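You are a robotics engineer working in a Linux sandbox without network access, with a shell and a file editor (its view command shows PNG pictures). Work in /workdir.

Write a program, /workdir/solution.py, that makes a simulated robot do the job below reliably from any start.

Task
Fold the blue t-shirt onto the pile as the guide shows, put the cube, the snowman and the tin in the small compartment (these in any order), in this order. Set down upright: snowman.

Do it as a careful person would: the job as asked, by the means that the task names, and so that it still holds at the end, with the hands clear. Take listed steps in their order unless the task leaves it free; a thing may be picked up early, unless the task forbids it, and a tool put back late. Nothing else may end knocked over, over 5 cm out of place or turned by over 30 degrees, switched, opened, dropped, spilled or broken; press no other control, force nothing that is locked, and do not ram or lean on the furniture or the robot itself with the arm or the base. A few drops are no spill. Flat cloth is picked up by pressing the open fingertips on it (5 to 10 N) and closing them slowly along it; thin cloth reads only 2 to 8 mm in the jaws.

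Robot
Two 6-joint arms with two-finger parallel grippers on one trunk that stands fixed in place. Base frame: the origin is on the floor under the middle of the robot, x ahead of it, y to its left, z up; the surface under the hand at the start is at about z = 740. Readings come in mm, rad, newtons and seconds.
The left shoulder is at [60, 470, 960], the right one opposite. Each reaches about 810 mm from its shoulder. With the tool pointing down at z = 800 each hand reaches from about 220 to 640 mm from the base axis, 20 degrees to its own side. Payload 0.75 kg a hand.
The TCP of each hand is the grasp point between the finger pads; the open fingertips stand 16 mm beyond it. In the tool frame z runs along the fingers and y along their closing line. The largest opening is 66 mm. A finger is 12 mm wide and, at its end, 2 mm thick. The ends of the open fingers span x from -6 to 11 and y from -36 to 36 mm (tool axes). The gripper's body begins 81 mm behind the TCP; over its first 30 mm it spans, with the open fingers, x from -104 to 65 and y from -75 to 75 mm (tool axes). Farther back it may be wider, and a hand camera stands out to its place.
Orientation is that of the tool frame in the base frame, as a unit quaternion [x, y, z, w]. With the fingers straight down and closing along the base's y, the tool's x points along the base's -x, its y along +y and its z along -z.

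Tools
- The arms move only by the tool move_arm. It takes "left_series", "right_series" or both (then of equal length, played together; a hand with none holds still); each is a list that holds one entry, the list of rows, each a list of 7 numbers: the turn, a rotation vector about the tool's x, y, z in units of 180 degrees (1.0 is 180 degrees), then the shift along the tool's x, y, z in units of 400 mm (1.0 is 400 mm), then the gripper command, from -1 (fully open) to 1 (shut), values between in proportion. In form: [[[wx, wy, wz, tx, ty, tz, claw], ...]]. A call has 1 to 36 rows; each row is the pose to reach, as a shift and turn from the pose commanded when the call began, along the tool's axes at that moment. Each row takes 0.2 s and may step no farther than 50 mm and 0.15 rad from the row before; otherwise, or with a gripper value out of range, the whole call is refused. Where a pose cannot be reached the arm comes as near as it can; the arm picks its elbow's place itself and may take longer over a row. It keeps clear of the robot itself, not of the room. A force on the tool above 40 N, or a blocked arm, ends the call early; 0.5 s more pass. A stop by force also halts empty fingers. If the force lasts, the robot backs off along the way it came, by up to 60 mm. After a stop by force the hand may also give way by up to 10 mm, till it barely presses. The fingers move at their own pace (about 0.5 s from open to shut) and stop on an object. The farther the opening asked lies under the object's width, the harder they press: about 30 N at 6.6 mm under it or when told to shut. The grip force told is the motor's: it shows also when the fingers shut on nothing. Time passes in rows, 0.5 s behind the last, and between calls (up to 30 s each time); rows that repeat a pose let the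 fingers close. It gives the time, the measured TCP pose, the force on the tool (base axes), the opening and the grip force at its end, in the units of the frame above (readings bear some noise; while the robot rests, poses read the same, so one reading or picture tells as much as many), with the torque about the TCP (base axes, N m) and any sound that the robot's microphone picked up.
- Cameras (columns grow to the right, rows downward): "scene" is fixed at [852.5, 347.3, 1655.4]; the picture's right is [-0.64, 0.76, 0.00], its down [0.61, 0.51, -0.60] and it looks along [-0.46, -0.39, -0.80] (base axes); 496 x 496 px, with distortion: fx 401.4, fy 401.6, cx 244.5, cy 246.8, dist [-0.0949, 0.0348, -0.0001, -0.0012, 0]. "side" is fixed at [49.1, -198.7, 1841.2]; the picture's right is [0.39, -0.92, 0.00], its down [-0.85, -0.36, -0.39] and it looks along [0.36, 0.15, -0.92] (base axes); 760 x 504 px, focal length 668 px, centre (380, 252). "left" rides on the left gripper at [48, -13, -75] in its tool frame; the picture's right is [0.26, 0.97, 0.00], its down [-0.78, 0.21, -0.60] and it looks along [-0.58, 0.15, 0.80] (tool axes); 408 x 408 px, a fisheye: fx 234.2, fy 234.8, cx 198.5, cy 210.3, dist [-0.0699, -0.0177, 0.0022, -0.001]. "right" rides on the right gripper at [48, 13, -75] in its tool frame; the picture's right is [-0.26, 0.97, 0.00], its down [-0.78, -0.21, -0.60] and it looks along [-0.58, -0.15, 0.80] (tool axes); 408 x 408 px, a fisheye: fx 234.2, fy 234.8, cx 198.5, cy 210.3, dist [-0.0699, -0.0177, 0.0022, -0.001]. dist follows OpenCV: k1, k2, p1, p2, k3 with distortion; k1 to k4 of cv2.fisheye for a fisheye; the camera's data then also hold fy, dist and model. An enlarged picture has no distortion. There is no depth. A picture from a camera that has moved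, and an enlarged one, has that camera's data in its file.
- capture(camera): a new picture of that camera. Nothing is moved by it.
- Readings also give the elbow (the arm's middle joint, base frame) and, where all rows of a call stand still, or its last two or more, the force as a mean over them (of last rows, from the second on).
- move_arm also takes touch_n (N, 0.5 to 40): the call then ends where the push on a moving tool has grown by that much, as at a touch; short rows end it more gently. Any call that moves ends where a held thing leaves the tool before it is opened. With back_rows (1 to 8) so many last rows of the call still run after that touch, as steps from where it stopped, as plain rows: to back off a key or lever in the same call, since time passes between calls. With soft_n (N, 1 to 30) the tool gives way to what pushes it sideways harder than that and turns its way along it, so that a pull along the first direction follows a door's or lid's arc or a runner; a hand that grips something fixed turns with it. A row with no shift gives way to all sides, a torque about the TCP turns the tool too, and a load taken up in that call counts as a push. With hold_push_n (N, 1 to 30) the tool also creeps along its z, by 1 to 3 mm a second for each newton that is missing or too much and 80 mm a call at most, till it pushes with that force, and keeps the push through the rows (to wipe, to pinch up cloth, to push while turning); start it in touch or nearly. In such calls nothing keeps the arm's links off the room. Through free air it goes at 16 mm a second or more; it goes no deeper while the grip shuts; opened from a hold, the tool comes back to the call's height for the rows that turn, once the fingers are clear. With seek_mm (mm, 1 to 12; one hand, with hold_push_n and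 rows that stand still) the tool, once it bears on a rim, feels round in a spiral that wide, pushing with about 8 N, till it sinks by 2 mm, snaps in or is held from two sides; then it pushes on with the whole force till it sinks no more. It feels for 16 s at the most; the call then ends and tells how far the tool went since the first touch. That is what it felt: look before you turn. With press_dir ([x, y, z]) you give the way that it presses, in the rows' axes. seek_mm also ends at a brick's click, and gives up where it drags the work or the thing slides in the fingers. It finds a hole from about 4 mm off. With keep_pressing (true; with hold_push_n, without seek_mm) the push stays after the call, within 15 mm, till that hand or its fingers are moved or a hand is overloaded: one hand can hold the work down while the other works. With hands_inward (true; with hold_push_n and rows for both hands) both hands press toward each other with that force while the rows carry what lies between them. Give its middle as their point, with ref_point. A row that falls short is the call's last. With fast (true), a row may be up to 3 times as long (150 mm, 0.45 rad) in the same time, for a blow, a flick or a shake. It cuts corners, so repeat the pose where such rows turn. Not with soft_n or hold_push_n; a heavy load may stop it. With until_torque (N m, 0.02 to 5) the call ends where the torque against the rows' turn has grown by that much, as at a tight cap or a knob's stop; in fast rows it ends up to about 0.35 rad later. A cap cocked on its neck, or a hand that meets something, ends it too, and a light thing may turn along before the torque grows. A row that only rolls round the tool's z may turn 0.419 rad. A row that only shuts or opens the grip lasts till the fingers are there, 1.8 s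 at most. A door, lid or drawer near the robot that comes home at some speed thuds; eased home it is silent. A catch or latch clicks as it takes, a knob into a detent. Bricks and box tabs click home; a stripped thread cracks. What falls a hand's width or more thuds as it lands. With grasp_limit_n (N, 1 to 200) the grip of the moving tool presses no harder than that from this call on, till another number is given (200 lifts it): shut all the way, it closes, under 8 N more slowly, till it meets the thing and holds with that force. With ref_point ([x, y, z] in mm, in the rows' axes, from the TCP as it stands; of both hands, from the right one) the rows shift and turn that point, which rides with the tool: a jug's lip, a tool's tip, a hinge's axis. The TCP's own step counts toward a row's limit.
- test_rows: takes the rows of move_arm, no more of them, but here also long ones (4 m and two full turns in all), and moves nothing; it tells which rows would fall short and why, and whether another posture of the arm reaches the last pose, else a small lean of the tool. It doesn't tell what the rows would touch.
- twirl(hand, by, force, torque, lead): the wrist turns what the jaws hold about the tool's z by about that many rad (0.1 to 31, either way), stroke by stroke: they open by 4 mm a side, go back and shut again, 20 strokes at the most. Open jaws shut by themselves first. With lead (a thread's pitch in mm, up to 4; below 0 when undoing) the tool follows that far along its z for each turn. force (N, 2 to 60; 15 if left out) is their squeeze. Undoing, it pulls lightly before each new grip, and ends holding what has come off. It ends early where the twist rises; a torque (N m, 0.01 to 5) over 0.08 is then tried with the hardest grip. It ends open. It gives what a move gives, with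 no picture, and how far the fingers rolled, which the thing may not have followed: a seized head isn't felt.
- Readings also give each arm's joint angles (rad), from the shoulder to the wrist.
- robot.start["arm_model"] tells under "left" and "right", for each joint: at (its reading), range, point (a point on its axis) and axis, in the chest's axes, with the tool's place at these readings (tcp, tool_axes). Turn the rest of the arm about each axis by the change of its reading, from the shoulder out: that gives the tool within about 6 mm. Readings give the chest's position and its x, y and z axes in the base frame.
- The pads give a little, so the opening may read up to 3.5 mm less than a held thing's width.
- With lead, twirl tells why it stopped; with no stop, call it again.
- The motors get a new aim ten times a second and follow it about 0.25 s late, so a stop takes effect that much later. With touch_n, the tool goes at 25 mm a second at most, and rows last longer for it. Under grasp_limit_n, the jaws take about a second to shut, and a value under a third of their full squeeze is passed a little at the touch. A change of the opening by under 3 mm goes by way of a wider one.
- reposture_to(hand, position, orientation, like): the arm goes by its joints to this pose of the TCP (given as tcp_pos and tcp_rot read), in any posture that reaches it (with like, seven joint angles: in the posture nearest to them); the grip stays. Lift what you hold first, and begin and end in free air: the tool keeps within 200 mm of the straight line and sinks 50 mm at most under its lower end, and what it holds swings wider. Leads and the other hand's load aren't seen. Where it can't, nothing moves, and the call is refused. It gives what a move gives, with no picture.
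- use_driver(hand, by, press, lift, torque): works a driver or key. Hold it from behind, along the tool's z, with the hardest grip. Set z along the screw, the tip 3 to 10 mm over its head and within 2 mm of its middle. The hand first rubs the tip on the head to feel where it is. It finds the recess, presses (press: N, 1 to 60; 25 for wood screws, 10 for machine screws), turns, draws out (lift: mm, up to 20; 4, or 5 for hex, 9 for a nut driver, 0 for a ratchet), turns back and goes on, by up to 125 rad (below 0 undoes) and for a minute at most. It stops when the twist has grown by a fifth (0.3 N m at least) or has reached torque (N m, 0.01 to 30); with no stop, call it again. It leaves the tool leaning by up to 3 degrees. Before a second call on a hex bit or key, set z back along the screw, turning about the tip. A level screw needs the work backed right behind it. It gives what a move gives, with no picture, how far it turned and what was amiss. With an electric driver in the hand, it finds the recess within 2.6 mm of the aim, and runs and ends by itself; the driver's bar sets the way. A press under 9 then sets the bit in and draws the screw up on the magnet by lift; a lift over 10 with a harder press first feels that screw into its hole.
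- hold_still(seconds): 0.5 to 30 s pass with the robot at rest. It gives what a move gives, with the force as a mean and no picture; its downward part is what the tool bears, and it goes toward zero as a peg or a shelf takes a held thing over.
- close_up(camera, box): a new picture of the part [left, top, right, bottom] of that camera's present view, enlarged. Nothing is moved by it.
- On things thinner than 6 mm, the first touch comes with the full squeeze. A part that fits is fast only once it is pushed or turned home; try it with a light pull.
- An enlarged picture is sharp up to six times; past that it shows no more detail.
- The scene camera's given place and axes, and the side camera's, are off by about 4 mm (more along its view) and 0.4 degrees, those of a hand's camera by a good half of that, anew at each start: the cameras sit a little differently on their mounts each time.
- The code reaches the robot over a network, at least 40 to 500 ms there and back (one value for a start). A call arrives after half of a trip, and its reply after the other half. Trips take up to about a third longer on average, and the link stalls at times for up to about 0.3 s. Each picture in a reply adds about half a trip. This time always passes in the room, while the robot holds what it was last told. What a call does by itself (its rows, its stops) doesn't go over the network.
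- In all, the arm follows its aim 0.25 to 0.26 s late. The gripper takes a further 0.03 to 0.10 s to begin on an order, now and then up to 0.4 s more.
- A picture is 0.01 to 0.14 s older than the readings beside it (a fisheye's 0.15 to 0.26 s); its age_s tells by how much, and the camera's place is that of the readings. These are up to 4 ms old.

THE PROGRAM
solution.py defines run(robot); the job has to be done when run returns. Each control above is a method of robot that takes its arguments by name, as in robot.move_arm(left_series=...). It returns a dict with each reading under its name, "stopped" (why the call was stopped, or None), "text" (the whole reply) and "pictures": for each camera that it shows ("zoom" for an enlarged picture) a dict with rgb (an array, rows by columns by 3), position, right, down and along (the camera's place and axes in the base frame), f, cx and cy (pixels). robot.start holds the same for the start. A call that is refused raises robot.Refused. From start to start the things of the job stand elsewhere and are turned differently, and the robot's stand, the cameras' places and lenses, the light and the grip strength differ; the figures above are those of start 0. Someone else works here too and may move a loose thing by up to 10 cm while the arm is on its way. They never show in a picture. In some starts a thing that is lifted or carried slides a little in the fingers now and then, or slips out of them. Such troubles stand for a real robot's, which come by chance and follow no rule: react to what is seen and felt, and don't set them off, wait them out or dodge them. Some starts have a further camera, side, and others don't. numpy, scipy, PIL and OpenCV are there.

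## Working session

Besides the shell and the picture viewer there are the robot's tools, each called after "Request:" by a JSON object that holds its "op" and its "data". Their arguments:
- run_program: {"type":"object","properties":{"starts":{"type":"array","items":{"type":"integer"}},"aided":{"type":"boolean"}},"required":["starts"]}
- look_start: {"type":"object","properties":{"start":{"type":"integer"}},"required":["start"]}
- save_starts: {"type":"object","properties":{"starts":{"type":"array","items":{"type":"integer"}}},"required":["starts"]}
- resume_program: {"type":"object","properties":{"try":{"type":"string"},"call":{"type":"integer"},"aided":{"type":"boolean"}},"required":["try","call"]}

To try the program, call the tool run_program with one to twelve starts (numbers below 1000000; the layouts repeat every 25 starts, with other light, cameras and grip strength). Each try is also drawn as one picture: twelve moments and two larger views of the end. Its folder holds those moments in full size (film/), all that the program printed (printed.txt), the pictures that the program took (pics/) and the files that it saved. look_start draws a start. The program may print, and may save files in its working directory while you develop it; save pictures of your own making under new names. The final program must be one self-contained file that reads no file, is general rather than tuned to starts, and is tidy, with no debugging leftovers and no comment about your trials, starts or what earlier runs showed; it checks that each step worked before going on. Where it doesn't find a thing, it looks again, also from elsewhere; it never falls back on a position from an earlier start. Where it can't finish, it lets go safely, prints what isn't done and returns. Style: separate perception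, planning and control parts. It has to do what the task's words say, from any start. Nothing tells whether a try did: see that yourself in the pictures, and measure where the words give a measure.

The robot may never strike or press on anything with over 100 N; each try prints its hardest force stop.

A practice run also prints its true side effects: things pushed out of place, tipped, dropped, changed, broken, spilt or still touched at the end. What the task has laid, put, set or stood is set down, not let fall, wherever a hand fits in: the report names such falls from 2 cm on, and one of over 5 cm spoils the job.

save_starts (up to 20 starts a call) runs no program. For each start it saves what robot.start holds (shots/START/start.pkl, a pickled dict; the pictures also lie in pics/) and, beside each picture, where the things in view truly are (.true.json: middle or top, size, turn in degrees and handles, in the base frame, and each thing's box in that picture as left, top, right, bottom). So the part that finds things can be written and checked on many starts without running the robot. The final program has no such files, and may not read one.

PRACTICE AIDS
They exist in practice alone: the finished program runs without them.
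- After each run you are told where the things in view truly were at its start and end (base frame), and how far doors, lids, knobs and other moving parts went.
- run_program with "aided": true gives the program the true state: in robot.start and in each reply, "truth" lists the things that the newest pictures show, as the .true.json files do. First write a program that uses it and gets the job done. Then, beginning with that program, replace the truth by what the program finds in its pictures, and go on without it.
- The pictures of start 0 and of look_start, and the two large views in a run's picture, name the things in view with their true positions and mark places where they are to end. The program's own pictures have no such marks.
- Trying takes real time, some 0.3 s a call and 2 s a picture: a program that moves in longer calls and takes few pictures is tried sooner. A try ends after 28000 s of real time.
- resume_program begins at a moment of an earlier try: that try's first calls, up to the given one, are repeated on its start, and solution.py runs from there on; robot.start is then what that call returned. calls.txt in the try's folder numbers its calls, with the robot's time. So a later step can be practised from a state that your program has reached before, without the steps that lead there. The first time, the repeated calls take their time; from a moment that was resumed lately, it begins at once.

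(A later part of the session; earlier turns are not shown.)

```bash
cd /workdir; for d in runs/008_start*; do echo "== $d"; cut -c1-260 $d/log.txt | tail -25; done | head -230
```

```text
== runs/008_start20
[78 t=115.8 real=154] heap
[79 t=120.2 real=161] hover | r aim=[430, -171, 785] d=[0.1, -1.5, -1.4] rot=[0.0, -0.4, -0.2] F=[0, 1, 2] gap=40.0 | l aim=[337, -39, 785] d=[0.8, 1.0, -1.0] rot=[-0.2, -0.2, -0.0] F=[0, -1, 2] gap=30.0
[80 t=133.6 real=338] pinched | r aim=[430, -171, 745] d=[0.3, -8.9, -3.1] rot=[-0.8, 1.1, -0.2] F=[-1, -5, 8] gap=1.9 | l aim=[337, -39, 745] d=[3.5, 1.0, 4.3] rot=[0.0, -0.4, -0.1] F=[0, 1, 9] gap=4.1
[83 t=137.9 real=384] up hem=[[408, -34, 904], [377, 153, 958]] sl=[[419, 161, 1090], [462, -135, 1057]] neck=[437, 62, 978] open=0.21 top=1113.0 | l aim=[430, 170, 1090] d=[-1.7, -4.4, 7.1] rot=[-0.4, -0.8, -0.7] F=[2, -2, -2] gap=4.1 | r aim=[430, -130, 1090
[88 t=140.0 real=409] 165 hem=[[403, -38, 909], [380, 163, 955]] sl=[[416, 172, 1088], [465, -137, 1057]] neck=[426, 59, 981] open=0.21 top=1109.0 | l aim=[430, 185, 1090] d=[-4.7, -8.0, 4.2] rot=[-0.7, 0.0, -1.0] F=[4, -5, 1] gap=4.1 | r aim=[430, -145, 1090]
[91 t=142.1 real=426] 180 hem=[[398, -35, 913], [374, 180, 957]] sl=[[411, 183, 1088], [462, -139, 1061]] neck=[418, 59, 986] open=0.23 top=1109.0 | l aim=[430, 200, 1090] d=[-8.1, -11.5, 4.6] rot=[-1.1, 0.0, -1.6] F=[5, -6, 1] gap=4.1 | r aim=[430, -160, 1090
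[92 t=147.9 real=461] laid | l aim=[300, 195, 756] d=[-1.8, -5.3, 4.1] rot=[-0.9, -0.2, -0.7] F=[2, -6, 2] gap=4.1 | r aim=[300, -155, 756] d=[-4.8, 5.2, 1.2] rot=[0.4, -0.3, 0.6] F=[2, 7, -1] gap=1.9
[101 t=156.0 real=493] top1 hem=[[475, -39, 742], [406, 186, 742]] sl=[[271, 187, 743], [334, -157, 758]] neck=[395, 46, 746] open=0.56 top=778.0
[102 t=160.7 real=495] idle
[103 t=163.4 real=497] idle
[104 t=166.2 real=498] idle
== runs/008_start22
[76 t=102.1 real=141] heap
[77 t=105.7 real=147] hover | r aim=[416, -107, 785] d=[-1.4, 0.1, -0.8] rot=[-0.1, -0.2, 0.1] F=[1, 1, 2] gap=40.0 | l aim=[287, -9, 785] d=[0.8, 0.4, -1.1] rot=[0.1, -0.1, -0.2] F=[0, 0, 2] gap=30.0
Traceback (most recent call last):
  File "solution.py", line 831, in run
    try: main(robot)
         ~~~~^^^^^^^
  File "solution.py", line 837, in main
    pinch(rig,dict(right=G(rig,'right',s2,a-41,40,pitch=25),left=G(rig,'left',s1,a-180,30,pitch=25)),hover=45)
    ~~~~~^^^^^^^^^^^^^^^^^^^^^^^^^^^^^^^^^^^^^^^^^^^^^^^^^^^^^^^^^^^^^^^^^^^^^^^^^^^^^^^^^^^^^^^^^^^^^^^^^^^^^
  File "solution.py", line 799, in pinch
    rig.move(False,**{h:[Step(at(g[0],g[3]),speed=80),Step(press=press,seconds=0.4),Step(press=press,opening=0,seconds=close)] for h,g in grips.items()})
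    ~~~~~~~~^^^^^^^^^^^^^^^^^^^^^^^^^^^^^^^^^^^^^^^^^^^^^^^^^^^^^^^^^^^^^^^^^^^^^^^^^^^^^^^^^^^^^^^^^^^^^^^^^^^^^^^^^^^^^^^^^^^^^^^^^^^^^^^^^^^^^^^^^^^^^
  File "solution.py", line 606, in move
    self.play(rows[first:first + self.CALL_ROWS])
    ~~~~~~~~~^^^^^^^^^^^^^^^^^^^^^^^^^^^^^^^^^^^^
  File "solution.py", line 657, in play
    raise Halted(reply["stopped"] or [line for line in reply["text"].splitlines() if "short by" in line][0])
<run_path>.Halted: stopped in row 9 (left hand): the held thing left the tool; the commanded pose is now the measured one

== runs/008_start24
[77 t=98.7 real=133] heap
[78 t=102.2 real=140] hover | r aim=[517, -123, 785] d=[-0.2, 1.4, 0.9] rot=[-0.1, -0.3, 0.4] F=[1, 1, 2] gap=40.0 | l aim=[442, 20, 785] d=[-2.2, -1.6, -0.8] rot=[-0.1, 0.2, -0.3] F=[-1, -1, 2] gap=30.4
[79 t=110.6 real=266] pinched | r aim=[517, -123, 745] d=[7.2, -2.4, 7.0] rot=[0.3, -0.6, -0.3] F=[-2, -1, 11] gap=6.9 | l aim=[442, 20, 745] d=[7.3, -1.8, 8.5] rot=[-0.6, -1.3, -0.2] F=[-2, 3, 8] gap=7.4
[82 t=114.3 real=318] up hem=[[422, -39, 906], [396, 184, 954]] sl=[[431, 162, 1084], [432, -101, 1060]] neck=[452, 47, 982] open=0.18 top=1104.0 | l aim=[430, 170, 1090] d=[-5.4, -10.2, 3.4] rot=[-0.9, -0.3, -1.1] F=[1, -4, -2] gap=7.1 | r aim=[430, -130, 109
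[87 t=115.7 real=339] 165 hem=[[399, -37, 921], [397, 183, 953]] sl=[[427, 177, 1084], [428, -110, 1059]] neck=[448, 41, 988] open=0.18 top=1103.0 | l aim=[430, 185, 1090] d=[-8.0, -13.4, 3.2] rot=[-1.0, -0.1, -1.4] F=[4, -8, 1] gap=6.6 | r aim=[430, -145, 109
Traceback (most recent call last):
  File "solution.py", line 831, in run
    try: main(robot)
         ~~~~^^^^^^^
  File "solution.py", line 843, in main
    rig.move(**{h:Step([430,20+SIDE[h]*half,1090],speed=60) for h in HANDS}); scene_shot(rig,f'c_{half}',[430,20,950],280); log(rig,f'{half} '+truth_shirt(rig),*HANDS)
    ~~~~~~~~^^^^^^^^^^^^^^^^^^^^^^^^^^^^^^^^^^^^^^^^^^^^^^^^^^^^^^^^^^^^^^^^
  File "solution.py", line 606, in move
    self.play(rows[first:first + self.CALL_ROWS])
    ~~~~~~~~~^^^^^^^^^^^^^^^^^^^^^^^^^^^^^^^^^^^^
  File "solution.py", line 657, in play
    raise Halted(reply["stopped"] or [line for line in reply["text"].splitlines() if "short by" in line][0])
<run_path>.Halted: stopped in row 2 (left hand): the held thing left the tool; the commanded pose is now the measured one

== runs/008_start28
[72 t=100.7 real=132] heap
[74 t=106.3 real=141] hover | r aim=[433, -147, 785] d=[-0.5, -0.7, -0.9] rot=[-0.1, -0.2, -0.3] F=[0, 1, 2] gap=40.0
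[75 t=109.5 real=181] pinched | r aim=[433, -147, 744] d=[4.9, -8.7, 3.5] rot=[-0.3, 0.3, -0.9] F=[-2, -6, 14] gap=2.6
[78 t=113.4 real=226] hang hem=[[456, 138, 1016], [437, 98, 880]] sl=[[344, 141, 860], [401, 98, 1167]] neck=[437, 130, 1027] open=0.13 top=1215.0 | r aim=[400, 100, 1200] d=[2.1, -0.1, 2.6] rot=[0.8, 0.4, -0.4] F=[-5, -8, -5] gap=2.4
[83 t=124.6 real=312] laid | r aim=[430, -200, 775] d=[-2.5, 1.3, 1.3] rot=[0.0, 0.0, 0.6] F=[5, 4, -2] gap=2.4
[90 t=130.6 real=330] top1 hem=[[465, -18, 741], [484, 97, 742]] sl=[[334, 150, 756], [422, -175, 741]] neck=[475, 18, 749] open=0.35 top=783.0
[91 t=134.0 real=332] idle
[92 t=136.6 real=334] idle
[93 t=139.2 real=336] idle
== runs/008_start3
[72 t=107.2 real=141] heap
[73 t=111.0 real=149] hover | r aim=[449, -131, 785] d=[-1.2, 0.6, -0.7] rot=[-0.0, -0.1, -0.3] F=[0, 0, 2] gap=40.0 | l aim=[371, 11, 785] d=[-1.0, 0.8, -2.2] rot=[-0.0, -0.0, -0.3] F=[0, 0, 2] gap=30.0
[74 t=114.1 real=203] pinched | r aim=[449, -131, 745] d=[5.4, -9.2, -0.9] rot=[-0.3, 0.7, -1.2] F=[-1, -5, 9] gap=2.2 | l aim=[371, 11, 745] d=[3.5, 0.3, 2.8] rot=[0.1, -0.6, -0.2] F=[-2, 2, 8] gap=4.1
[77 t=118.1 real=284] up hem=[[391, -54, 906], [358, 156, 953]] sl=[[401, 157, 1087], [401, -148, 1054]] neck=[419, 43, 983] open=0.17 top=1108.0 | l aim=[430, 170, 1090] d=[-5.2, -7.7, 6.2] rot=[-0.8, -0.4, -1.1] F=[-1, -3, -3] gap=3.7 | r aim=[430, -130, 109
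[82 t=119.8 real=315] 165 hem=[[369, -43, 914], [360, 167, 954]] sl=[[396, 167, 1088], [401, -155, 1052]] neck=[409, 43, 986] open=0.18 top=1108.0 | l aim=[430, 185, 1090] d=[-9.9, -11.8, 4.7] rot=[-1.2, 0.1, -1.6] F=[4, -7, 1] gap=3.7 | r aim=[430, -145, 1090
[85 t=121.6 real=332] 180 hem=[[363, -40, 922], [361, 171, 955]] sl=[[392, 175, 1089], [410, -159, 1052]] neck=[405, 42, 992] open=0.19 top=1109.0 | l aim=[430, 200, 1090] d=[-12.9, -19.3, 6.1] rot=[-1.7, 0.4, -2.4] F=[4, -10, 0] gap=4.1 | r aim=[430, -160, 10
[86 t=127.0 real=368] laid | l aim=[300, 195, 756] d=[-3.9, -9.7, 3.6] rot=[-1.1, -0.2, -1.4] F=[1, -9, 2] gap=4.1 | r aim=[300, -155, 756] d=[-3.6, 8.6, 5.3] rot=[0.8, -0.6, 1.4] F=[1, 8, 1] gap=1.9
[95 t=138.2 real=419] top1 hem=[[423, -14, 742], [406, 209, 742]] sl=[[265, 198, 745], [252, -54, 752]] neck=[388, 107, 752] open=0.45 top=792.0
[96 t=142.2 real=421] idle
[97 t=144.9 real=423] idle
[98 t=147.6 real=425] idle
== runs/008_start45
[75 t=112.8 real=150] heap
[77 t=120.0 real=160] hover | r aim=[434, -160, 785] d=[-0.9, -0.6, -1.2] rot=[0.1, 0.1, 0.4] F=[1, 0, 2] gap=39.9
[78 t=123.6 real=199] pinched | r aim=[434, -160, 744] d=[-4.1, -3.5, -3.6] rot=[-0.5, 0.8, -0.1] F=[0, 0, 7] gap=2.0
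[81 t=127.6 real=258] hang hem=[[408, 176, 1032], [418, 88, 879]] sl=[[359, 84, 864], [412, 85, 1168]] neck=[411, 139, 1036] open=0.14 top=1224.0 | r aim=[400, 100, 1200] d=[1.8, -0.5, 2.5] rot=[0.5, 0.2, -0.5] F=[-3, -7, -4] gap=2.0
[86 t=140.1 real=341] laid | r aim=[430, -200, 775] d=[-1.7, -0.1, 0.1] rot=[-0.1, -0.2, 0.4] F=[4, 5, -1] gap=2.0
[93 t=146.1 real=361] top1 hem=[[478, -21, 748], [454, 94, 745]] sl=[[391, 143, 741], [438, -183, 741]] neck=[453, -14, 750] open=0.4 top=787.0
[94 t=150.6 real=363] idle
[95 t=153.4 real=365] idle
[96 t=156.3 real=367] idle
== runs/008_start47
[77 t=121.4 real=159] heap
[79 t=129.1 real=171] hover | r aim=[416, -122, 785] d=[-2.5, 1.1, -0.9] rot=[-0.1, -0.0, 0.4] F=[0, 2, 2] gap=40.1
[80 t=136.9 real=257] pinched | r aim=[416, -122, 744] d=[3.5, -4.4, 1.7] rot=[0.1, -0.1, -0.2] F=[-1, -2, 14] gap=2.4
[83 t=141.0 real=307] hang hem=[[416, 183, 1020], [420, 118, 876]] sl=[[332, 115, 857], [418, 111, 1165]] neck=[410, 152, 1025] open=0.13 top=1216.0 | r aim=[400, 100, 1200] d=[0.5, 1.5, 3.3] rot=[0.7, 0.3, -0.4] F=[-6, -8, -5] gap=2.4
[88 t=154.3 real=369] laid | r aim=[430, -200, 775] d=[-1.4, -0.3, 0.1] rot=[-0.1, -0.0, 0.5] F=[5, 3, -2] gap=2.4
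[95 t=160.9 real=390] top1 hem=[[543, -12, 753], [417, 132, 742]] sl=[[340, 79, 741], [433, -150, 741]] neck=[422, 19, 749] open=0.48 top=783.0
[96 t=165.9 real=392] idle
[97 t=168.8 real=394] idle
[98 t=171.6 real=395] idle
== runs/008_start49
[74 t=107.2 real=146] heap
[76 t=114.1 real=154] hover | r aim=[544, -123, 785] d=[1.4, -0.0, -0.2] rot=[0.1, -0.2, 0.3] F=[1, 0, 2] gap=39.9
[77 t=116.8 real=186] pinched | r aim=[544, -123, 744] d=[5.1, -7.1, 4.8] rot=[-0.1, -0.1, -0.8] F=[-4, -4, 10] gap=2.7
[80 t=120.8 real=247] hang hem=[[404, 161, 1003], [395, 79, 867]] sl=[[360, 171, 855], [408, 114, 1167]] neck=[406, 100, 1032] open=0.15 top=1216.0 | r aim=[400, 100, 1200] d=[2.3, 1.8, 1.5] rot=[0.7, -0.0, -0.3] F=[-5, -7, -5] gap=2.5
[85 t=132.8 real=347] laid | r aim=[430, -200, 775] d=[-1.6, 1.4, 0.1] rot=[-0.0, -0.1, 0.5] F=[4, 4, -2] gap=2.5
[92 t=138.8 real=366] top1 hem=[[450, -3, 745], [443, 64, 742]] sl=[[420, 175, 746], [421, -156, 741]] neck=[434, 10, 745] open=0.34 top=790.0
[93 t=143.0 real=368] idle
[94 t=145.7 real=370] idle
[95 t=148.4 real=373] idle
== runs/008_start53
[74 t=93.0 real=130] heap
[76 t=98.3 real=137] hover | r aim=[427, -126, 785] d=[-1.0, -0.2, -1.8] rot=[-0.0, 0.2, -0.5] F=[2, 0, 2] gap=40.2
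[77 t=101.8 real=161] pinched | r aim=[427, -126, 744] d=[2.2, -6.3, 0.2] rot=[-0.4, 0.0, -0.5] F=[0, -1, 13] gap=2.0
[81 t=107.6 real=230] hang hem=[[463, 118, 1026], [436, 79, 888]] sl=[[354, 111, 868], [422, 73, 1173]] neck=[446, 117, 1035] open=0.14 top=1230.0 | r aim=[400, 100, 1210] d=[1.9, 0.5, 1.5] rot=[0.7, 0.2, -0.3] F=[-5, -8, -6] gap=2.0
[86 t=118.7 real=321] laid | r aim=[380, -200, 775] d=[-2.0, 0.0, -0.1] rot=[-0.2, 0.2, 0.5] F=[4, 4, -3] gap=1.6
[93 t=125.1 real=347] top1 hem=[[480, -25, 745], [461, 116, 745]] sl=[[382, 124, 741], [393, -184, 741]] neck=[415, -2, 780] open=0.4 top=782.0
[94 t=128.3 real=349] idle
[95 t=131.1 real=352] idle
[96 t=133.7 real=353] idle
== runs/008_start70
[71 t=95.3 real=124] heap
[73 t=100.8 real=132] hover | r aim=[427, -163, 785] d=[-0.6, -2.0, -3.3] rot=[-0.1, -0.1, 0.3] F=[0, 1, 3] gap=40.0
[74 t=104.4 real=170] pinched | r aim=[427, -163, 744] d=[-0.2, -5.8, -2.0] rot=[-0.6, 0.6, -0.4] F=[3, -1, 8] gap=1.7
[78 t=110.4 real=236] hang hem=[[453, 132, 1029], [419, 56, 896]] sl=[[341, 87, 873], [421, 75, 1181]] neck=[435, 144, 1042] open=0.14 top=1233.0 | r aim=[400, 100, 1210] d=[1.6, -0.0, 2.1] rot=[0.7, -0.3, -0.2] F=[-4, -8, -4] gap=1.5
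[83 t=121.3 real=320] laid | r aim=[380, -200, 775] d=[0.6, -0.5, -1.4] rot=[-0.1, -0.0, 0.3] F=[4, 4, -3] gap=1.5
[90 t=127.3 real=339] top1 hem=[[462, -31, 745], [474, 87, 743]] sl=[[386, 91, 741], [387, -182, 741]] neck=[419, 4, 776] open=0.37 top=780.0
[91 t=130.3 real=341] idle
[92 t=132.9 real=343] idle
[93 t=135.4 real=345] idle
== runs/008_start72
[74 t=124.0 real=163] heap
[76 t=132.3 real=173] hover | r aim=[414, -103, 785] d=[-0.8, 0.9, -0.9] rot=[0.3, -0.1, 0.2] F=[0, 1, 2] gap=39.9
[77 t=139.4 real=246] pinched | r aim=[414, -103, 744] d=[0.5, -6.1, -3.3] rot=[-0.8, 0.3, -0.0] F=[2, 1, 7] gap=1.7
[81 t=145.8 real=316] hang hem=[[457, 138, 1035], [412, 57, 895]] sl=[[338, 101, 873], [408, 64, 1187]] neck=[433, 148, 1044] open=0.14 top=1234.0 | r aim=[400, 100, 1210] d=[0.2, 0.3, 2.8] rot=[0.8, 0.2, -0.3] F=[-4, -6, -5] gap=1.5
[86 t=160.0 real=395] laid | r aim=[380, -200, 775] d=[-1.2, -1.9, -0.3] rot=[0.1, 0.0, 0.6] F=[3, 2, -2] gap=1.3
[93 t=167.2 real=413] top1 hem=[[504, -60, 751], [447, 80, 742]] sl=[[369, 126, 750], [391, -198, 741]] neck=[405, -3, 775] open=0.45 top=779.0
[94 t=172.7 real=415] idle
[95 t=175.6 real=417] idle
[96 t=178.5 real=419] idle
== runs/008_start74
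[75 t=112.8 real=152] heap
[77 t=119.8 real=160] hover | r aim=[525, -116, 785] d=[0.3, 0.2, 1.1] rot=[0.2, -0.2, 0.4] F=[1, 2, 2] gap=40.0
[78 t=127.8 real=238] pinched | r aim=[525, -116, 744] d=[0.7, -3.3, 0.1] rot=[-0.4, 0.3, -0.1] F=[-2, -3, 10] gap=8.0
[82 t=133.9 real=307] hang hem=[[428, 156, 1016], [419, 82, 880]] sl=[[389, 168, 871], [418, 98, 1182]] neck=[406, 95, 1045] open=0.16 top=1228.0 | r aim=[400, 100, 1210] d=[1.2, 2.6, 1.8] rot=[0.9, 0.0, -0.1] F=[-5, -8, -5] gap=3.2
[87 t=146.6 real=389] laid | r aim=[380, -200, 775] d=[-1.3, 0.6, -1.6] rot=[-0.1, 0.0, 0.2] F=[3, 4, -2] gap=3.2
[94 t=153.4 real=410] top1 hem=[[464, 4, 761], [469, 64, 742]] sl=[[458, 155, 748], [420, -171, 743]] neck=[402, -15, 766] open=0.35 top=792.0
[95 t=157.8 real=412] idle
[96 t=160.6 real=414] idle
[97 t=163.4 real=416] idle
```

```bash
cd /workdir; ls runs/008_start20 runs/008_start20/pics | head -60; cat dev/e5.py dev/x_common.py dev/dbg.py
```

```text
runs/008_start20:
a_pinched_scene.jpg
a_pinched_side.jpg
b_up_scene.jpg
b_up_side.jpg
c_165_scene.jpg
c_165_side.jpg
c_180_scene.jpg
c_180_side.jpg
calls.txt
film
film.png
laid_scene.jpg
laid_side.jpg
log.txt
map.pkl
pics
printed.txt
solution.py
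top1.jpg
top1.pkl

runs/008_start20/pics:
000_left.json
000_left.png
000_right.json
000_right.png
000_scene.json
000_scene.png
000_side.json
000_side.png
003_zoom.json
003_zoom.png
004_zoom.json
004_zoom.png
006_zoom.json
006_zoom.png
007_zoom.json
007_zoom.png
008_zoom.json
008_zoom.png
009_zoom.json
009_zoom.png
010_zoom.json
010_zoom.png
011_zoom.json
011_zoom.png
012_zoom.json
012_zoom.png
013_zoom.json
013_zoom.png
014_zoom.json
014_zoom.png
015_zoom.json
015_zoom.png
016_zoom.json
016_zoom.png
017_zoom.json
017_zoom.png
019_zoom.json
def lay_toward(rig,half,y0=20,x1=300,L=300):
    # both hands hold the top edge; lay toward the robot
    def S(h,x,z,p,sp=200):
        pos=[x,y0+SIDE[h]*half,z]; return Step(pos,tool(-SIDE[h]*75,p),speed=sp)
    rig.move(**{h:[S(h,520,1090,55),S(h,560,1040,55),S(h,500,900,40),S(h,400,800,30),S(h,x1,756,25,120)] for h in HANDS})
    log(rig,'laid',*HANDS); scene_shot(rig,'laid',[430,y0,760],260)
    rig.move(**{h:[Step(opening=35,seconds=0.4),Step(rig.arms[h].position+[0,SIDE[h]*25,60])] for h in HANDS})
def run(robot):
    try: main(robot)
    except Exception: note(traceback.format_exc())
def main(robot):
    rig=setup(robot); grp=rig.number//25; F,a=heap_frame(rig); log(rig,'heap')
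    s2=F(-104,-40); s1=F(25,57)
    if grp==0:
        pinch(rig,dict(right=G(rig,'right',s2,a-41,40,pitch=25),left=G(rig,'left',s1,a-180,30,pitch=25)),hover=45)
        scene_shot(rig,'a_pinched',at(F(0,0),760),200)
        c=(s1+s2)/2; d=unit(s1-s2)
        rig.move(left=[Step(at(s1,800)),Step([400,130,900],tool(-75,35)),Step([430,170,1090],tool(-75,55))],right=[Step(at(s2,800)),Step([400,-90,900],tool(75,35)),Step([430,-130,1090],tool(75,55))])
        log(rig,'up '+truth_shirt(rig),*HANDS); scene_shot(rig,'b_up',[430,20,950],280)
        for half in (165,180):
            rig.move(**{h:Step([430,20+SIDE[h]*half,1090],speed=60) for h in HANDS}); scene_shot(rig,f'c_{half}',[430,20,950],280); log(rig,f'{half} '+truth_shirt(rig),*HANDS)
        lay_toward(rig,175)
        top(rig,'top1',[440,20],260)
    else:
        rig.move(left=Step([330,420,1000],tool(-30,30)))
        pinch(rig,dict(right=G(rig,'right',s2,a-41,40,pitch=15)),hover=45)
        Rh=tool(65,70)
        rig.move(right=[Step(at(s2,830)),Step([420,-60,1020],tool(55,45)),Step([400,100,1200],Rh)])
        if grp==2:
            rig.move(right=[Step([400,100,1150],speed=240),Step([400,100,1210],speed=240),Step([400,100,1150],speed=240),Step([400,100,1210],speed=240)])
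        scene_shot(rig,'b_hang',[400,100,980],300); log(rig,'hang '+truth_shirt(rig),'right')
        rig.move(left=Step([290,400,960],tool(-65,85))); rig.wait(); save('b_left',bright(rig.hand_picture('left').rgb))
        rig.move(left=Step([330,420,1050],tool(-30,30)))
        if grp==1: rig.move(right=[Step([410,170,1100],tool(65,65)),Step([420,50,920],tool(60,40)),Step([430,-90,810],tool(55,25)),Step([430,-200,775],tool(50,15))])
        else: rig.move(right=[Step([440,150,1100],tool(65,65)),Step([420,30,900],tool(100,35)),Step([400,-90,810],tool(130,10)),Step([380,-200,775],tool(140,0))])
        log(rig,'laid','right'); rig.move(right=[Step(opening=40,seconds=0.4),Step(rig.arms['right'].position+[0,-10,70])])
        top(rig,'top1',[420,0],260)
    for k in range(3):
        rig.wait(2); log(rig,'idle')
def pinch(rig,grips,press=7.0,hover=30,close=1.0):
    # grips: hand -> (xy, rotation, opening, z)
    rig.move(**{h:[Step(at(g[0],max(TABLE+hover+45,800)),g[1],g[2]),Step(at(g[0],TABLE+hover),speed=150)] for h,g in grips.items()})
    log(rig,'hover',*grips); rig.trim(*grips)
    rig.move(False,**{h:[Step(at(g[0],g[3]),speed=80),Step(press=press,seconds=0.4),Step(press=press,opening=0,seconds=close)] for h,g in grips.items()})
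    log(rig,'pinched',*grips)
    for h in grips: rig.arms[h].trim=np.zeros(6)
def top(rig,name,c,rad,height=430):
    V=look_down(rig,np.array(c,float),rad,height); g=Grid.around(c,rad,1.0)
    save(name,np.hstack([bright(g.view(v,745)[0]) for v in V])); keep(name,dict(V=[[p.__dict__ for p in v] for v in V],things=dict(rig.robot.things)))
    log(rig,name+' '+truth_shirt(rig)); return V,g
def setup(robot):
    rig=begin(robot); f=f'/workdir/cache/{rig.number}.pkl'
    if os.path.exists(f):
        d=pickle.load(open(f,'rb'))
        for h in HANDS: rig.arms[h].calibration.x=d[h]; rig.arms[h].restart()
        for h in HANDS: rig.swing(h,*view_pose(rig.arms[h].chain,np.array([430,SIDE[h]*100]),420))
        return rig
    pics=map_table(rig); keep('map',dict(pics=[p.__dict__ for p in pics],things=dict(rig.robot.things)))
    for h in HANDS:
        calibrate(rig,h); rig.move(**{h:Step(*view_pose(rig.arms[h].chain,np.array([430,SIDE[h]*100]),420))})
    pickle.dump({h:rig.arms[h].calibration.x for h in HANDS},open(f,'wb')); return rig
def heap_frame(rig):
    t=rig.robot.things['blue baby t-shirt']; c=np.array(t['centre']); a=heading(np.array(t['neck'])-c)
    V=look_down(rig,c,170,350); g=Grid.around(c,170,1.0); m=largest(footprint(g,V,750)); c=g.where(m).mean(0)
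    return (lambda u,v: c+u*direction(a)+v*direction(a+90)),a
def G(rig,h,xy,yaw,opening,z=TABLE+2,pitch=0):
    R=leaned(rig.arms[h].chain,at(xy,TABLE+60),tool(yaw,pitch)); return (np.array(xy[:2],float),R,opening,z+8*np.hypot(*R[:2,2]))
# ---- development helpers
import pickle, time, sys, os, traceback
T0=time.time()
class Spy:
    def __init__(s,robot):
        s.r=robot; s.start=robot.start; s.Refused=robot.Refused; s.truth=robot.start.get('truth'); s.n=0; s.t=robot.start.get('time_s',0); s.last=robot.start; s.things={}
        for t in s.truth or []: s.things[t['name']]=t
    def __getattr__(s,name):
        f=getattr(s.r,name)
        def call(**k):
            s.n+=1; r=f(**k); s.t=r.get('time_s',s.t)
            if 'time_s' in r: s.last=r
            for t in r.get('truth') or []: s.things[t['name']]=t
            return r
        return call
def r1(v): return np.round(np.asarray(v,float),1).tolist()
def r0(v): return np.round(np.asarray(v,float)).astype(int).tolist()
def log(rig,tag,*hands):
    s=f"[{rig.robot.n} t={rig.robot.t} real={time.time()-T0:.0f}] {tag}"
    for h in hands:
        a=rig.arms[h]; p,R=a.pose(); s+=f" | {h[0]} aim={r0(a.position)} d={r1(p-a.position)} rot={r1(np.degrees(turn_vector(R@a.rotation.T)))} F={r0(a.force)} gap={a.gap}"
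    note(s)
def keep(name,obj): pickle.dump(obj,open(name+'.pkl','wb'))
def save(name,im): cv2.imwrite(name+'.jpg',np.ascontiguousarray(im[...,::-1]) if im.ndim==3 else im,[1,92])
def note(*a):
    with open('log.txt','a') as f: print(*a,file=f)
def truth_shirt(rig):
    t=rig.robot.things.get('blue baby t-shirt')
    return '' if not t else f"hem={r0(t['own_corners'][:2])} sl={r0(t['own_corners'][2:])} neck={r0(t['neck'])} open={t.get('lies_open')} top={t.get('top_z')}"
def scene_shot(rig,name,c,rad):
    for cam in ('scene','side'):
        if cam not in rig.fixed: continue
        P=rig.fixed[cam]; c=np.array(c,float); u=P.project(c); k=P.focal[0]*rad/norm(c-P.position); H,W=P.rgb.shape[:2]
        try:
            r=rig.robot.close_up(camera=cam,box=[int(v) for v in (max(0,u[0]-k),max(0,u[1]-k),min(W,u[0]+k),min(H,u[1]+k))])
            im=r['pictures']['zoom']['rgb']; o=(im.shape[1]-im.shape[0])//2; save(f'{name}_{cam}',bright(im[:,o:o+im.shape[0]]))
        except Exception as e: note('no shot',e)
def bright(im): return np.clip(im*(215/np.percentile(im,97)),0,255).astype(np.uint8)
def begin(robot):
    fixed={c:Picture(p) for c,p in robot.start['pictures'].items() if c in('scene','side')}
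    rig=Rig(Spy(robot)); rig.fixed=fixed; rig.number=int(os.getcwd().split('start')[-1].split('_')[0]); return rig
```

```bash
cd /workdir; cat src/a_geometry.py src/f_control.py
```

```text
"""Folds the blue t-shirt onto the pile, then puts the cube, the snowman and the tin in the small compartment.

Lengths are in mm and positions in the base frame. A hand's pose is that of the point between its fingertips.
"""
import cv2
import numpy as np
from scipy.optimize import least_squares
from scipy.spatial.transform import Rotation

HANDS = ("left", "right")
SIDE = {"left": 1.0, "right": -1.0}
TABLE = 740.0
TIP = 16.0
OPEN = 66.0
UP = np.array([0.0, 0.0, 1.0])


class Trouble(Exception):
    """A step that could not be done."""


# ======================================================================================================================
# Geometry
# ======================================================================================================================

def unit(v):
    v = np.asarray(v, float)
    return v / (np.linalg.norm(v, axis=-1, keepdims=True) + 1e-12)


def norm(v):
    return float(np.linalg.norm(v))


def at(xy, z):
    return np.array([xy[0], xy[1], z], float)


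def heading(v):
    return float(np.degrees(np.arctan2(v[1], v[0])))


def direction(degrees):
    return np.array([np.cos(np.radians(degrees)), np.sin(np.radians(degrees))])


def left_of(v):
    return np.array([-v[1], v[0]])


def wrap(degrees, period=360.0):
    return (degrees + period / 2) % period - period / 2


def turn(vector):
    return cv2.Rodrigues(np.asarray(vector, float))[0]


def turn_vector(matrix):
    return cv2.Rodrigues(matrix)[0][:, 0]


def tool(yaw, pitch=0.0, roll=0.0):
    """Fingers down, closing across the heading `yaw`; `pitch` leans them toward that heading, `roll` to its left."""
    yaw, pitch, roll = np.radians([yaw, pitch, roll])
    return turn([0, 0, yaw]) @ turn([0, -pitch, 0]) @ turn([roll, 0, 0]) @ np.diag([-1.0, 1.0, -1.0])


class Chain:
    """The kinematics of one arm."""

    JOINTS = [0, 1, 3, 4, 5, 6]

    def __init__(self, model, chest):
        self.zero = np.array(model["at"])[self.JOINTS]
        self.limits = np.array(model["range"])[self.JOINTS]
        self.axes = unit(np.array(model["axis"])[self.JOINTS])
        self.points = np.array(model["point"])[self.JOINTS] + chest
        u, _, v = np.linalg.svd(np.array(model["tool_axes"]).T)
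        self.rotation = u @ v
        self.tip = np.array(model["tcp"]) + chest + TIP * self.rotation[:, 2]
        self.shoulder = self.points[1]
        self.cross = np.cross(np.eye(3), self.axes[:, None, :])
        self.cross2 = self.cross @ self.cross

    def forward(self, q):
        """Tip, tool axes, joint axes and joint points for joint angles of any leading shape."""
        angle = (np.asarray(q) - self.zero)[..., None, None]
        steps = np.eye(3) + np.sin(angle) * self.cross + (1 - np.cos(angle)) * self.cross2
        rot, point, axes, points = np.eye(3), self.points[0], [], []
        for j, following in enumerate([*self.points[1:], self.tip]):
            rot = rot @ steps[..., j, :, :]
            axes.append(rot @ self.axes[j])
            points.append(point + 0 * axes[-1])
            point = point + rot @ (following - self.points[j])
        return point, rot @ self.rotation, np.stack(axes, -2), np.stack(points, -2)

    def jacobian(self, q):
        tip, rot, axes, points = self.forward(q)
        return tip, rot, np.vstack([np.cross(axes, tip - points).T, axes.T])

    def inverse(self, position, rotation, q):
        """The joint angles near q that give this pose."""
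        q = np.array(q, float)
        for _ in range(25):
            tip, rot, jacobian = self.jacobian(q)
            error = np.r_[position - tip, turn_vector(rotation @ rot.T)]
            if np.abs(error[:3]).max() < 0.05 and np.abs(error[3:]).max() < 3e-4:
                break
            step = np.linalg.lstsq(jacobian, error, rcond=1e-6)[0]
            q += step * min(1.0, 0.3 / np.abs(step).max())
        return q

    def weight_torques(self, q):
        """Roughly what the arm's own weight puts on each joint, in N m."""
        _, rot, axes, points = self.forward(q)
        shoulder, elbow, wrist = points[..., 1, :], points[..., 2, :], points[..., 4, :]
        links = [(0.8, (shoulder + elbow) / 2, 1), (0.9, 0.45 * elbow + 0.55 * wrist, 2),
                 (0.9, wrist + 85 * rot[..., 2], 4)]
        torques = 0.0
        for mass, centre, last in links:
            lever = centre[..., None, :] - points
            moment = lever[..., 0] * axes[..., 1] - lever[..., 1] * axes[..., 0]
            torques = torques + mass * 9.81e-3 * moment * (np.arange(6) <= last)
        return torques

    def stretch(self, position, rotation):
        """The distance from the shoulder to the wrist."""
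        return norm(position - norm(self.tip - self.points[4]) * rotation[:, 2] - self.shoulder)


class Picture:
    """A camera's picture with the means to go between pixels and space."""

    def __init__(self, data):
        self.rgb = np.ascontiguousarray(data["rgb"])
        self.position = np.array(data["position"], float)
        u, _, v = np.linalg.svd(np.array([data["right"], data["down"], data["along"]], float).T)
        self.axes = u @ v
        self.focal = np.array([data["f"], data.get("fy", data["f"])])
        self.centre = np.array([data["cx"], data["cy"]])
        self.model = data.get("model")
        self.dist = data.get("dist")

    def project(self, points):
        local = (np.asarray(points, np.float32) - self.position.astype(np.float32)) @ self.axes.astype(np.float32)
        x, y, z = local[..., 0], local[..., 1], local[..., 2]
        if self.model == "fisheye":
            radius = np.hypot(x, y) + 1e-6
            angle = np.arctan2(radius, z)
            k, a2 = [float(v) for v in self.dist], np.minimum(angle, 1.3) ** 2
            scale = angle * (1 + a2 * (k[0] + a2 * (k[1] + a2 * (k[2] + a2 * k[3])))) / radius
            x, y = x * scale, y * scale
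        else:
            z = np.maximum(z, 1e-3)
            x, y = x / z, y / z
            if self.model == "radial":
                k1, k2, p1, p2, k3 = [float(v) for v in self.dist]
                r2 = np.minimum(x * x + y * y, 2.0)
                k = 1 + r2 * (k1 + r2 * (k2 + r2 * k3))
                x, y = x * k + 2 * p1 * x * y + p2 * (r2 + 2 * x * x), y * k + p1 * (r2 + 2 * y * y) + 2 * p2 * x * y
        return (np.stack([x, y], -1) * self.focal + self.centre).astype(np.float32)

    def rays(self, pixels):
        pixels = np.asarray(pixels, float).reshape(-1, 1, 2)
        matrix = np.array([[self.focal[0], 0, self.centre[0]], [0, self.focal[1], self.centre[1]], [0, 0, 1]])
        if self.model == "fisheye":
            flat = cv2.fisheye.undistortPoints(pixels, matrix, np.array(self.dist, float))
        else:
            flat = cv2.undistortPoints(pixels, matrix, np.array(self.dist, float) if self.model else None)
        return unit(np.c_[flat[:, 0], np.ones(len(flat))]) @ self.axes.T

    def on_level(self, pixels, z):
        rays = self.rays(pixels)
        return self.position + rays * ((z - self.position[2]) / np.minimum(rays[:, 2:], -1e-3))

    def sample(self, points, image=None):
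        """The picture's values at a grid of points in space, and where those are in view."""
        pixels = self.project(points)
        height, width = self.rgb.shape[:2]
        seen = (pixels > 1).all(-1) & (pixels < (width - 2, height - 2)).all(-1)
        if self.model == "fisheye":
            seen &= np.linalg.norm(pixels - self.centre, axis=-1) < 0.53 * width
        source = self.rgb if image is None else image
        return cv2.remap(source, np.clip(pixels, -9, 9999), None, cv2.INTER_LINEAR), seen


class Grid:
    """A top view's raster: rows run toward the robot, columns to its right."""

    def __init__(self, x_range, y_range, pitch=1.0):
        self.corner = np.array([round(x_range[1]), round(y_range[1])], float)
        self.pitch = pitch
        self.shape = (int((x_range[1] - x_range[0]) / pitch), int((y_range[1] - y_range[0]) / pitch))

    @classmethod
    def around(cls, centre, radius, pitch=1.0):
        return cls((centre[0] - radius, centre[0] + radius), (centre[1] - radius, centre[1] + radius), pitch)

    def points(self, z):
        rows, columns = np.indices(self.shape, np.float32) * self.pitch
        return np.stack([self.corner[0] - rows, self.corner[1] - columns, np.full(self.shape, z)], -1)

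    def xy(self, pixels):
        return self.corner - np.asarray(pixels, float)[..., ::-1] * self.pitch

    def pixels(self, xy):
        return ((self.corner - np.asarray(xy, float)[..., :2]) / self.pitch)[..., ::-1]

    def where(self, mask):
        return self.corner - np.argwhere(mask) * self.pitch

    def fill(self, polygon):
        mask = np.zeros(self.shape, np.uint8)
        cv2.fillPoly(mask, [np.round(self.pixels(polygon) * 8).astype(np.int32)], 1, shift=3)
        return mask > 0

    def value(self, image, xy):
        pixels = np.round(self.pixels(xy)).astype(int)
        return image[np.clip(pixels[..., 1], 0, self.shape[0] - 1), np.clip(pixels[..., 0], 0, self.shape[1] - 1)]

    def view(self, pictures, z):
        """The level z as these pictures show it, and where they do."""
        points = self.points(z)
        image, seen = np.zeros(self.shape + (3,), np.uint8), np.zeros(self.shape, bool)
        for picture in pictures:
            part, inside = picture.sample(points)
            image[inside] = part[inside]
            seen |= inside
        return image, seen


# ======================================================================================================================
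# Control
# ======================================================================================================================

class Step:
    """A waypoint of one hand. What is left out stays as it is; `press` is the force to bear on what lies below."""

    def __init__(self, position=None, rotation=None, opening=None, press=0.0, speed=230.0, seconds=0.0):
        self.position = None if position is None else np.array(position, float)
        self.rotation, self.opening, self.press, self.speed, self.seconds = rotation, opening, press, speed, seconds


class Arm:
    """Turns true poses of one hand into commands, making up for the sag and the friction of its soft joints."""

    FRICTION = np.radians([0.17, 0.74, 0.58, 0.08, 0.15, 0.46])
    COMPLIANCE = np.array([2.5, 2.0, 4.5, 40.0, 25.0, 40.0]) * 1e-3
    DROOP = np.radians([0.0, 0.2, -0.4, 0.0, 0.0, 0.0])
    REVERSAL = np.radians(0.15)

    def __init__(self, name, start):
        self.name = name
        self.chain = Chain(start["arm_model"][name], np.array(start["chest position"]))
        self.read(start)
        self.calibration = Calibration(self.chain, self.q, Picture(start["pictures"][name]))
        self.opening = self.gap
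        self.restart()

    def read(self, reply):
        self.q = np.array(reply[self.name + "_joint angles"])[Chain.JOINTS]
        self.gap = reply[self.name + "_opening"]
        self.force = np.array(reply[self.name + "_wrist_force"])

    def sag(self, q):
        return self.DROOP + self.COMPLIANCE * self.chain.weight_torques(q)

    def restart(self):
        """Takes the present readings for the aim, when the last command is not known."""
        self.aim_q, self.sliding, self.trim, self.press = self.q.copy(), np.zeros(6), np.zeros(6), 0.0
        self.position, self.rotation = self.pose()
        self.command = self.chain.forward(self.q - self.sag(self.q))[:2]

    def pose(self):
        return self.calibration.pose(self.q)

    def aim(self, position, rotation, press):
        """The command that takes the hand on to this pose."""
        q = self.calibration.readings(position, rotation, self.aim_q)
        self.sliding = np.clip(self.sliding + (q - self.aim_q) / self.REVERSAL, -1, 1)
        self.aim_q, self.position, self.rotation, self.press = q, position, rotation, press
        lead = self.FRICTION * self.sliding - self.sag(q) + self.trim
        if press:
            lead -= self.COMPLIANCE * self.chain.jacobian(q)[2][2] * press / 1000
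        return self.chain.forward(q + lead)[:2]

    def row(self, command, opening):
        (tip, rot), (new_tip, new_rot) = self.command, command
        shift = (new_tip - TIP * new_rot[:, 2] - tip + TIP * rot[:, 2]) @ rot
        claw = np.clip(1 - 2 * opening / OPEN, -1, 1)
        return [float(v) for v in (*turn_vector(rot.T @ new_rot) / np.pi, *shift / 400, claw)]


class Rig:
    """Both arms and the cameras."""

    ROW_SECONDS, ROW_SHIFT, ROW_TURN, CALL_ROWS = 0.2, 49.0, 0.147, 36

    def __init__(self, robot):
        self.robot = robot
        self.arms = {hand: Arm(hand, robot.start) for hand in HANDS}
        self.scene = Picture(robot.start["pictures"]["scene"])
        self.hand_cameras = {hand: Picture(robot.start["pictures"][hand]) for hand in HANDS}
        self.table = TableMap()

    def note(self, reply):
        for arm in self.arms.values():
            arm.read(reply)
        return reply

    def wait(self, seconds=0.5):
        self.note(self.robot.hold_still(seconds=seconds))

    def swing(self, hand, position, rotation):
        """Goes by the joints to a pose in free air. After it the arm's command is known exactly."""
        arm = self.arms[hand]
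        q = arm.calibration.readings(np.array(position, float), rotation, posture_guess(arm.chain, position, rotation))
        tip, rot = arm.chain.forward(q - arm.sag(q))[:2]
        self.note(self.robot.reposture_to(hand=hand, position=(tip - TIP * rot[:, 2]).tolist(),
                                          orientation=Rotation.from_matrix(rot).as_quat().tolist(),
                                          like=np.insert(q, 2, 0.0).tolist()))
        arm.restart()
        arm.command = tip, rot

    def move(self, ease=True, **steps):
        """Plays one Step or a list of them for each hand named; the hands pass their n-th steps together."""
        steps = {hand: way if isinstance(way, list) else [way] for hand, way in steps.items()}
        count = max(map(len, steps.values()))
        rows = []
        for k in range(count):
            now = {hand: way[k] if k < len(way) else Step(press=way[-1].press) for hand, way in steps.items()}
            rows += self.interpolate(now, ease and k == count - 1)
        rows = self.within_limits(rows)
        for first in range(0, len(rows), self.CALL_ROWS):
            self.play(rows[first:first + self.CALL_ROWS])

    def interpolate(self, steps, ease):
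        spans, count = {}, 1.0
        for hand, step in steps.items():
            arm = self.arms[hand]
            shift = np.zeros(3) if step.position is None else step.position - arm.position
            twist = np.zeros(3) if step.rotation is None else turn_vector(arm.rotation.T @ step.rotation)
            opening = arm.opening if step.opening is None else step.opening
            spans[hand] = arm.position, shift, arm.rotation, twist, arm.opening, opening, arm.press, step.press
            count = max(count, norm(shift) / step.speed / self.ROW_SECONDS, norm(twist) / 0.135,
                        step.seconds / self.ROW_SECONDS)
        count = int(np.ceil(count - 0.05))
        shares = list(np.arange(1, count + 1) / count)
        if ease and max(norm(span[1]) + 200 * norm(span[3]) for span in spans.values()) > 12 * count:
            shares.insert(-1, 1 - 0.25 / count)
        rows = []
        for u in shares:
            rows.append({})
            for hand, (position, shift, rotation, twist, open_from, open_to, press_from, press_to) in spans.items():
                arm = self.arms[hand]
                arm.opening = open_from + u * (open_to - open_from)
                press = press_from + u * (press_to - press_from)
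                rows[-1][hand] = arm.aim(position + u * shift, rotation @ turn(u * twist), press), arm.opening
        return rows

    def within_limits(self, rows):
        """Splits the rows that step farther than the robot allows."""
        last, result = {hand: self.arms[hand].command for hand in rows[0]}, []
        for row in rows:
            moves, parts = {}, 1
            for hand, ((tip, rot), _) in row.items():
                moves[hand] = tip - last[hand][0], turn_vector(last[hand][1].T @ rot)
                shift = moves[hand][0] - TIP * (rot[:, 2] - last[hand][1][:, 2])
                parts = max(parts, norm(shift) / self.ROW_SHIFT, norm(moves[hand][1]) / self.ROW_TURN)
            parts = int(np.ceil(parts))
            for u in np.arange(1, parts + 1) / parts:
                result.append({hand: ((last[hand][0] + u * shift, last[hand][1] @ turn(u * twist)), row[hand][1])
                               for hand, (shift, twist) in moves.items()})
            last = {hand: row[hand][0] for hand in row}
        return result

    def play(self, rows):
        series = {hand + "_series": [[self.arms[hand].row(*row[hand]) for row in rows]] for hand in rows[0]}
        reply = self.note(self.robot.move_arm(**series))
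        for hand in rows[0]:
            self.arms[hand].command = rows[-1][hand][0]
        if reply["stopped"] or "short by" in reply["text"]:
            self.wait()
            for hand in rows[0]:
                self.arms[hand].restart()
            raise Halted(reply["stopped"] or [line for line in reply["text"].splitlines() if "short by" in line][0])

    def trim(self, *hands):
        """At rest in free air: lets the next commands make up for what the hand is still off its aim."""
        for hand in hands:
            arm = self.arms[hand]
            arm.trim = arm.trim + arm.aim_q - arm.q

    def hand_picture(self, hand, box=None):
        """A picture from a hand at rest, with the camera's true pose."""
        reply = self.robot.close_up(camera=hand, box=box) if box else self.robot.capture(camera=hand)
        picture = Picture(reply["pictures"]["zoom" if box else hand])
        picture.position, picture.axes = self.arms[hand].calibration.camera(self.arms[hand].q)
        return picture

    def scene_pictures(self, points, tile):
        """Enlarged scene pictures, each of at most `tile` pixels of the whole view, that cover these points."""
        size = np.array(self.scene.rgb.shape[1::-1])
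        pixels = np.clip(self.scene.project(points), 0, size - 1)
        low, high = pixels.min(0), pixels.max(0)
        counts = np.maximum(np.ceil((high - low) / tile), 1).astype(int)
        span = max(((high - low) / counts).max(), 40)
        pictures = []
        for cell in np.ndindex(*counts):
            centre = low + (np.array(cell) + 0.5) * (high - low) / counts
            if (np.abs(pixels - centre) <= span / 2 + 1).all(1).any():
                box = np.r_[np.maximum(centre - 0.53 * span, 0), np.minimum(centre + 0.53 * span + 1, size)]
                reply = self.robot.close_up(camera="scene", box=[int(v) for v in box])
                pictures.append(Picture(reply["pictures"]["zoom"]))
        return pictures


class Halted(Trouble):
    """A move that ended early."""
```

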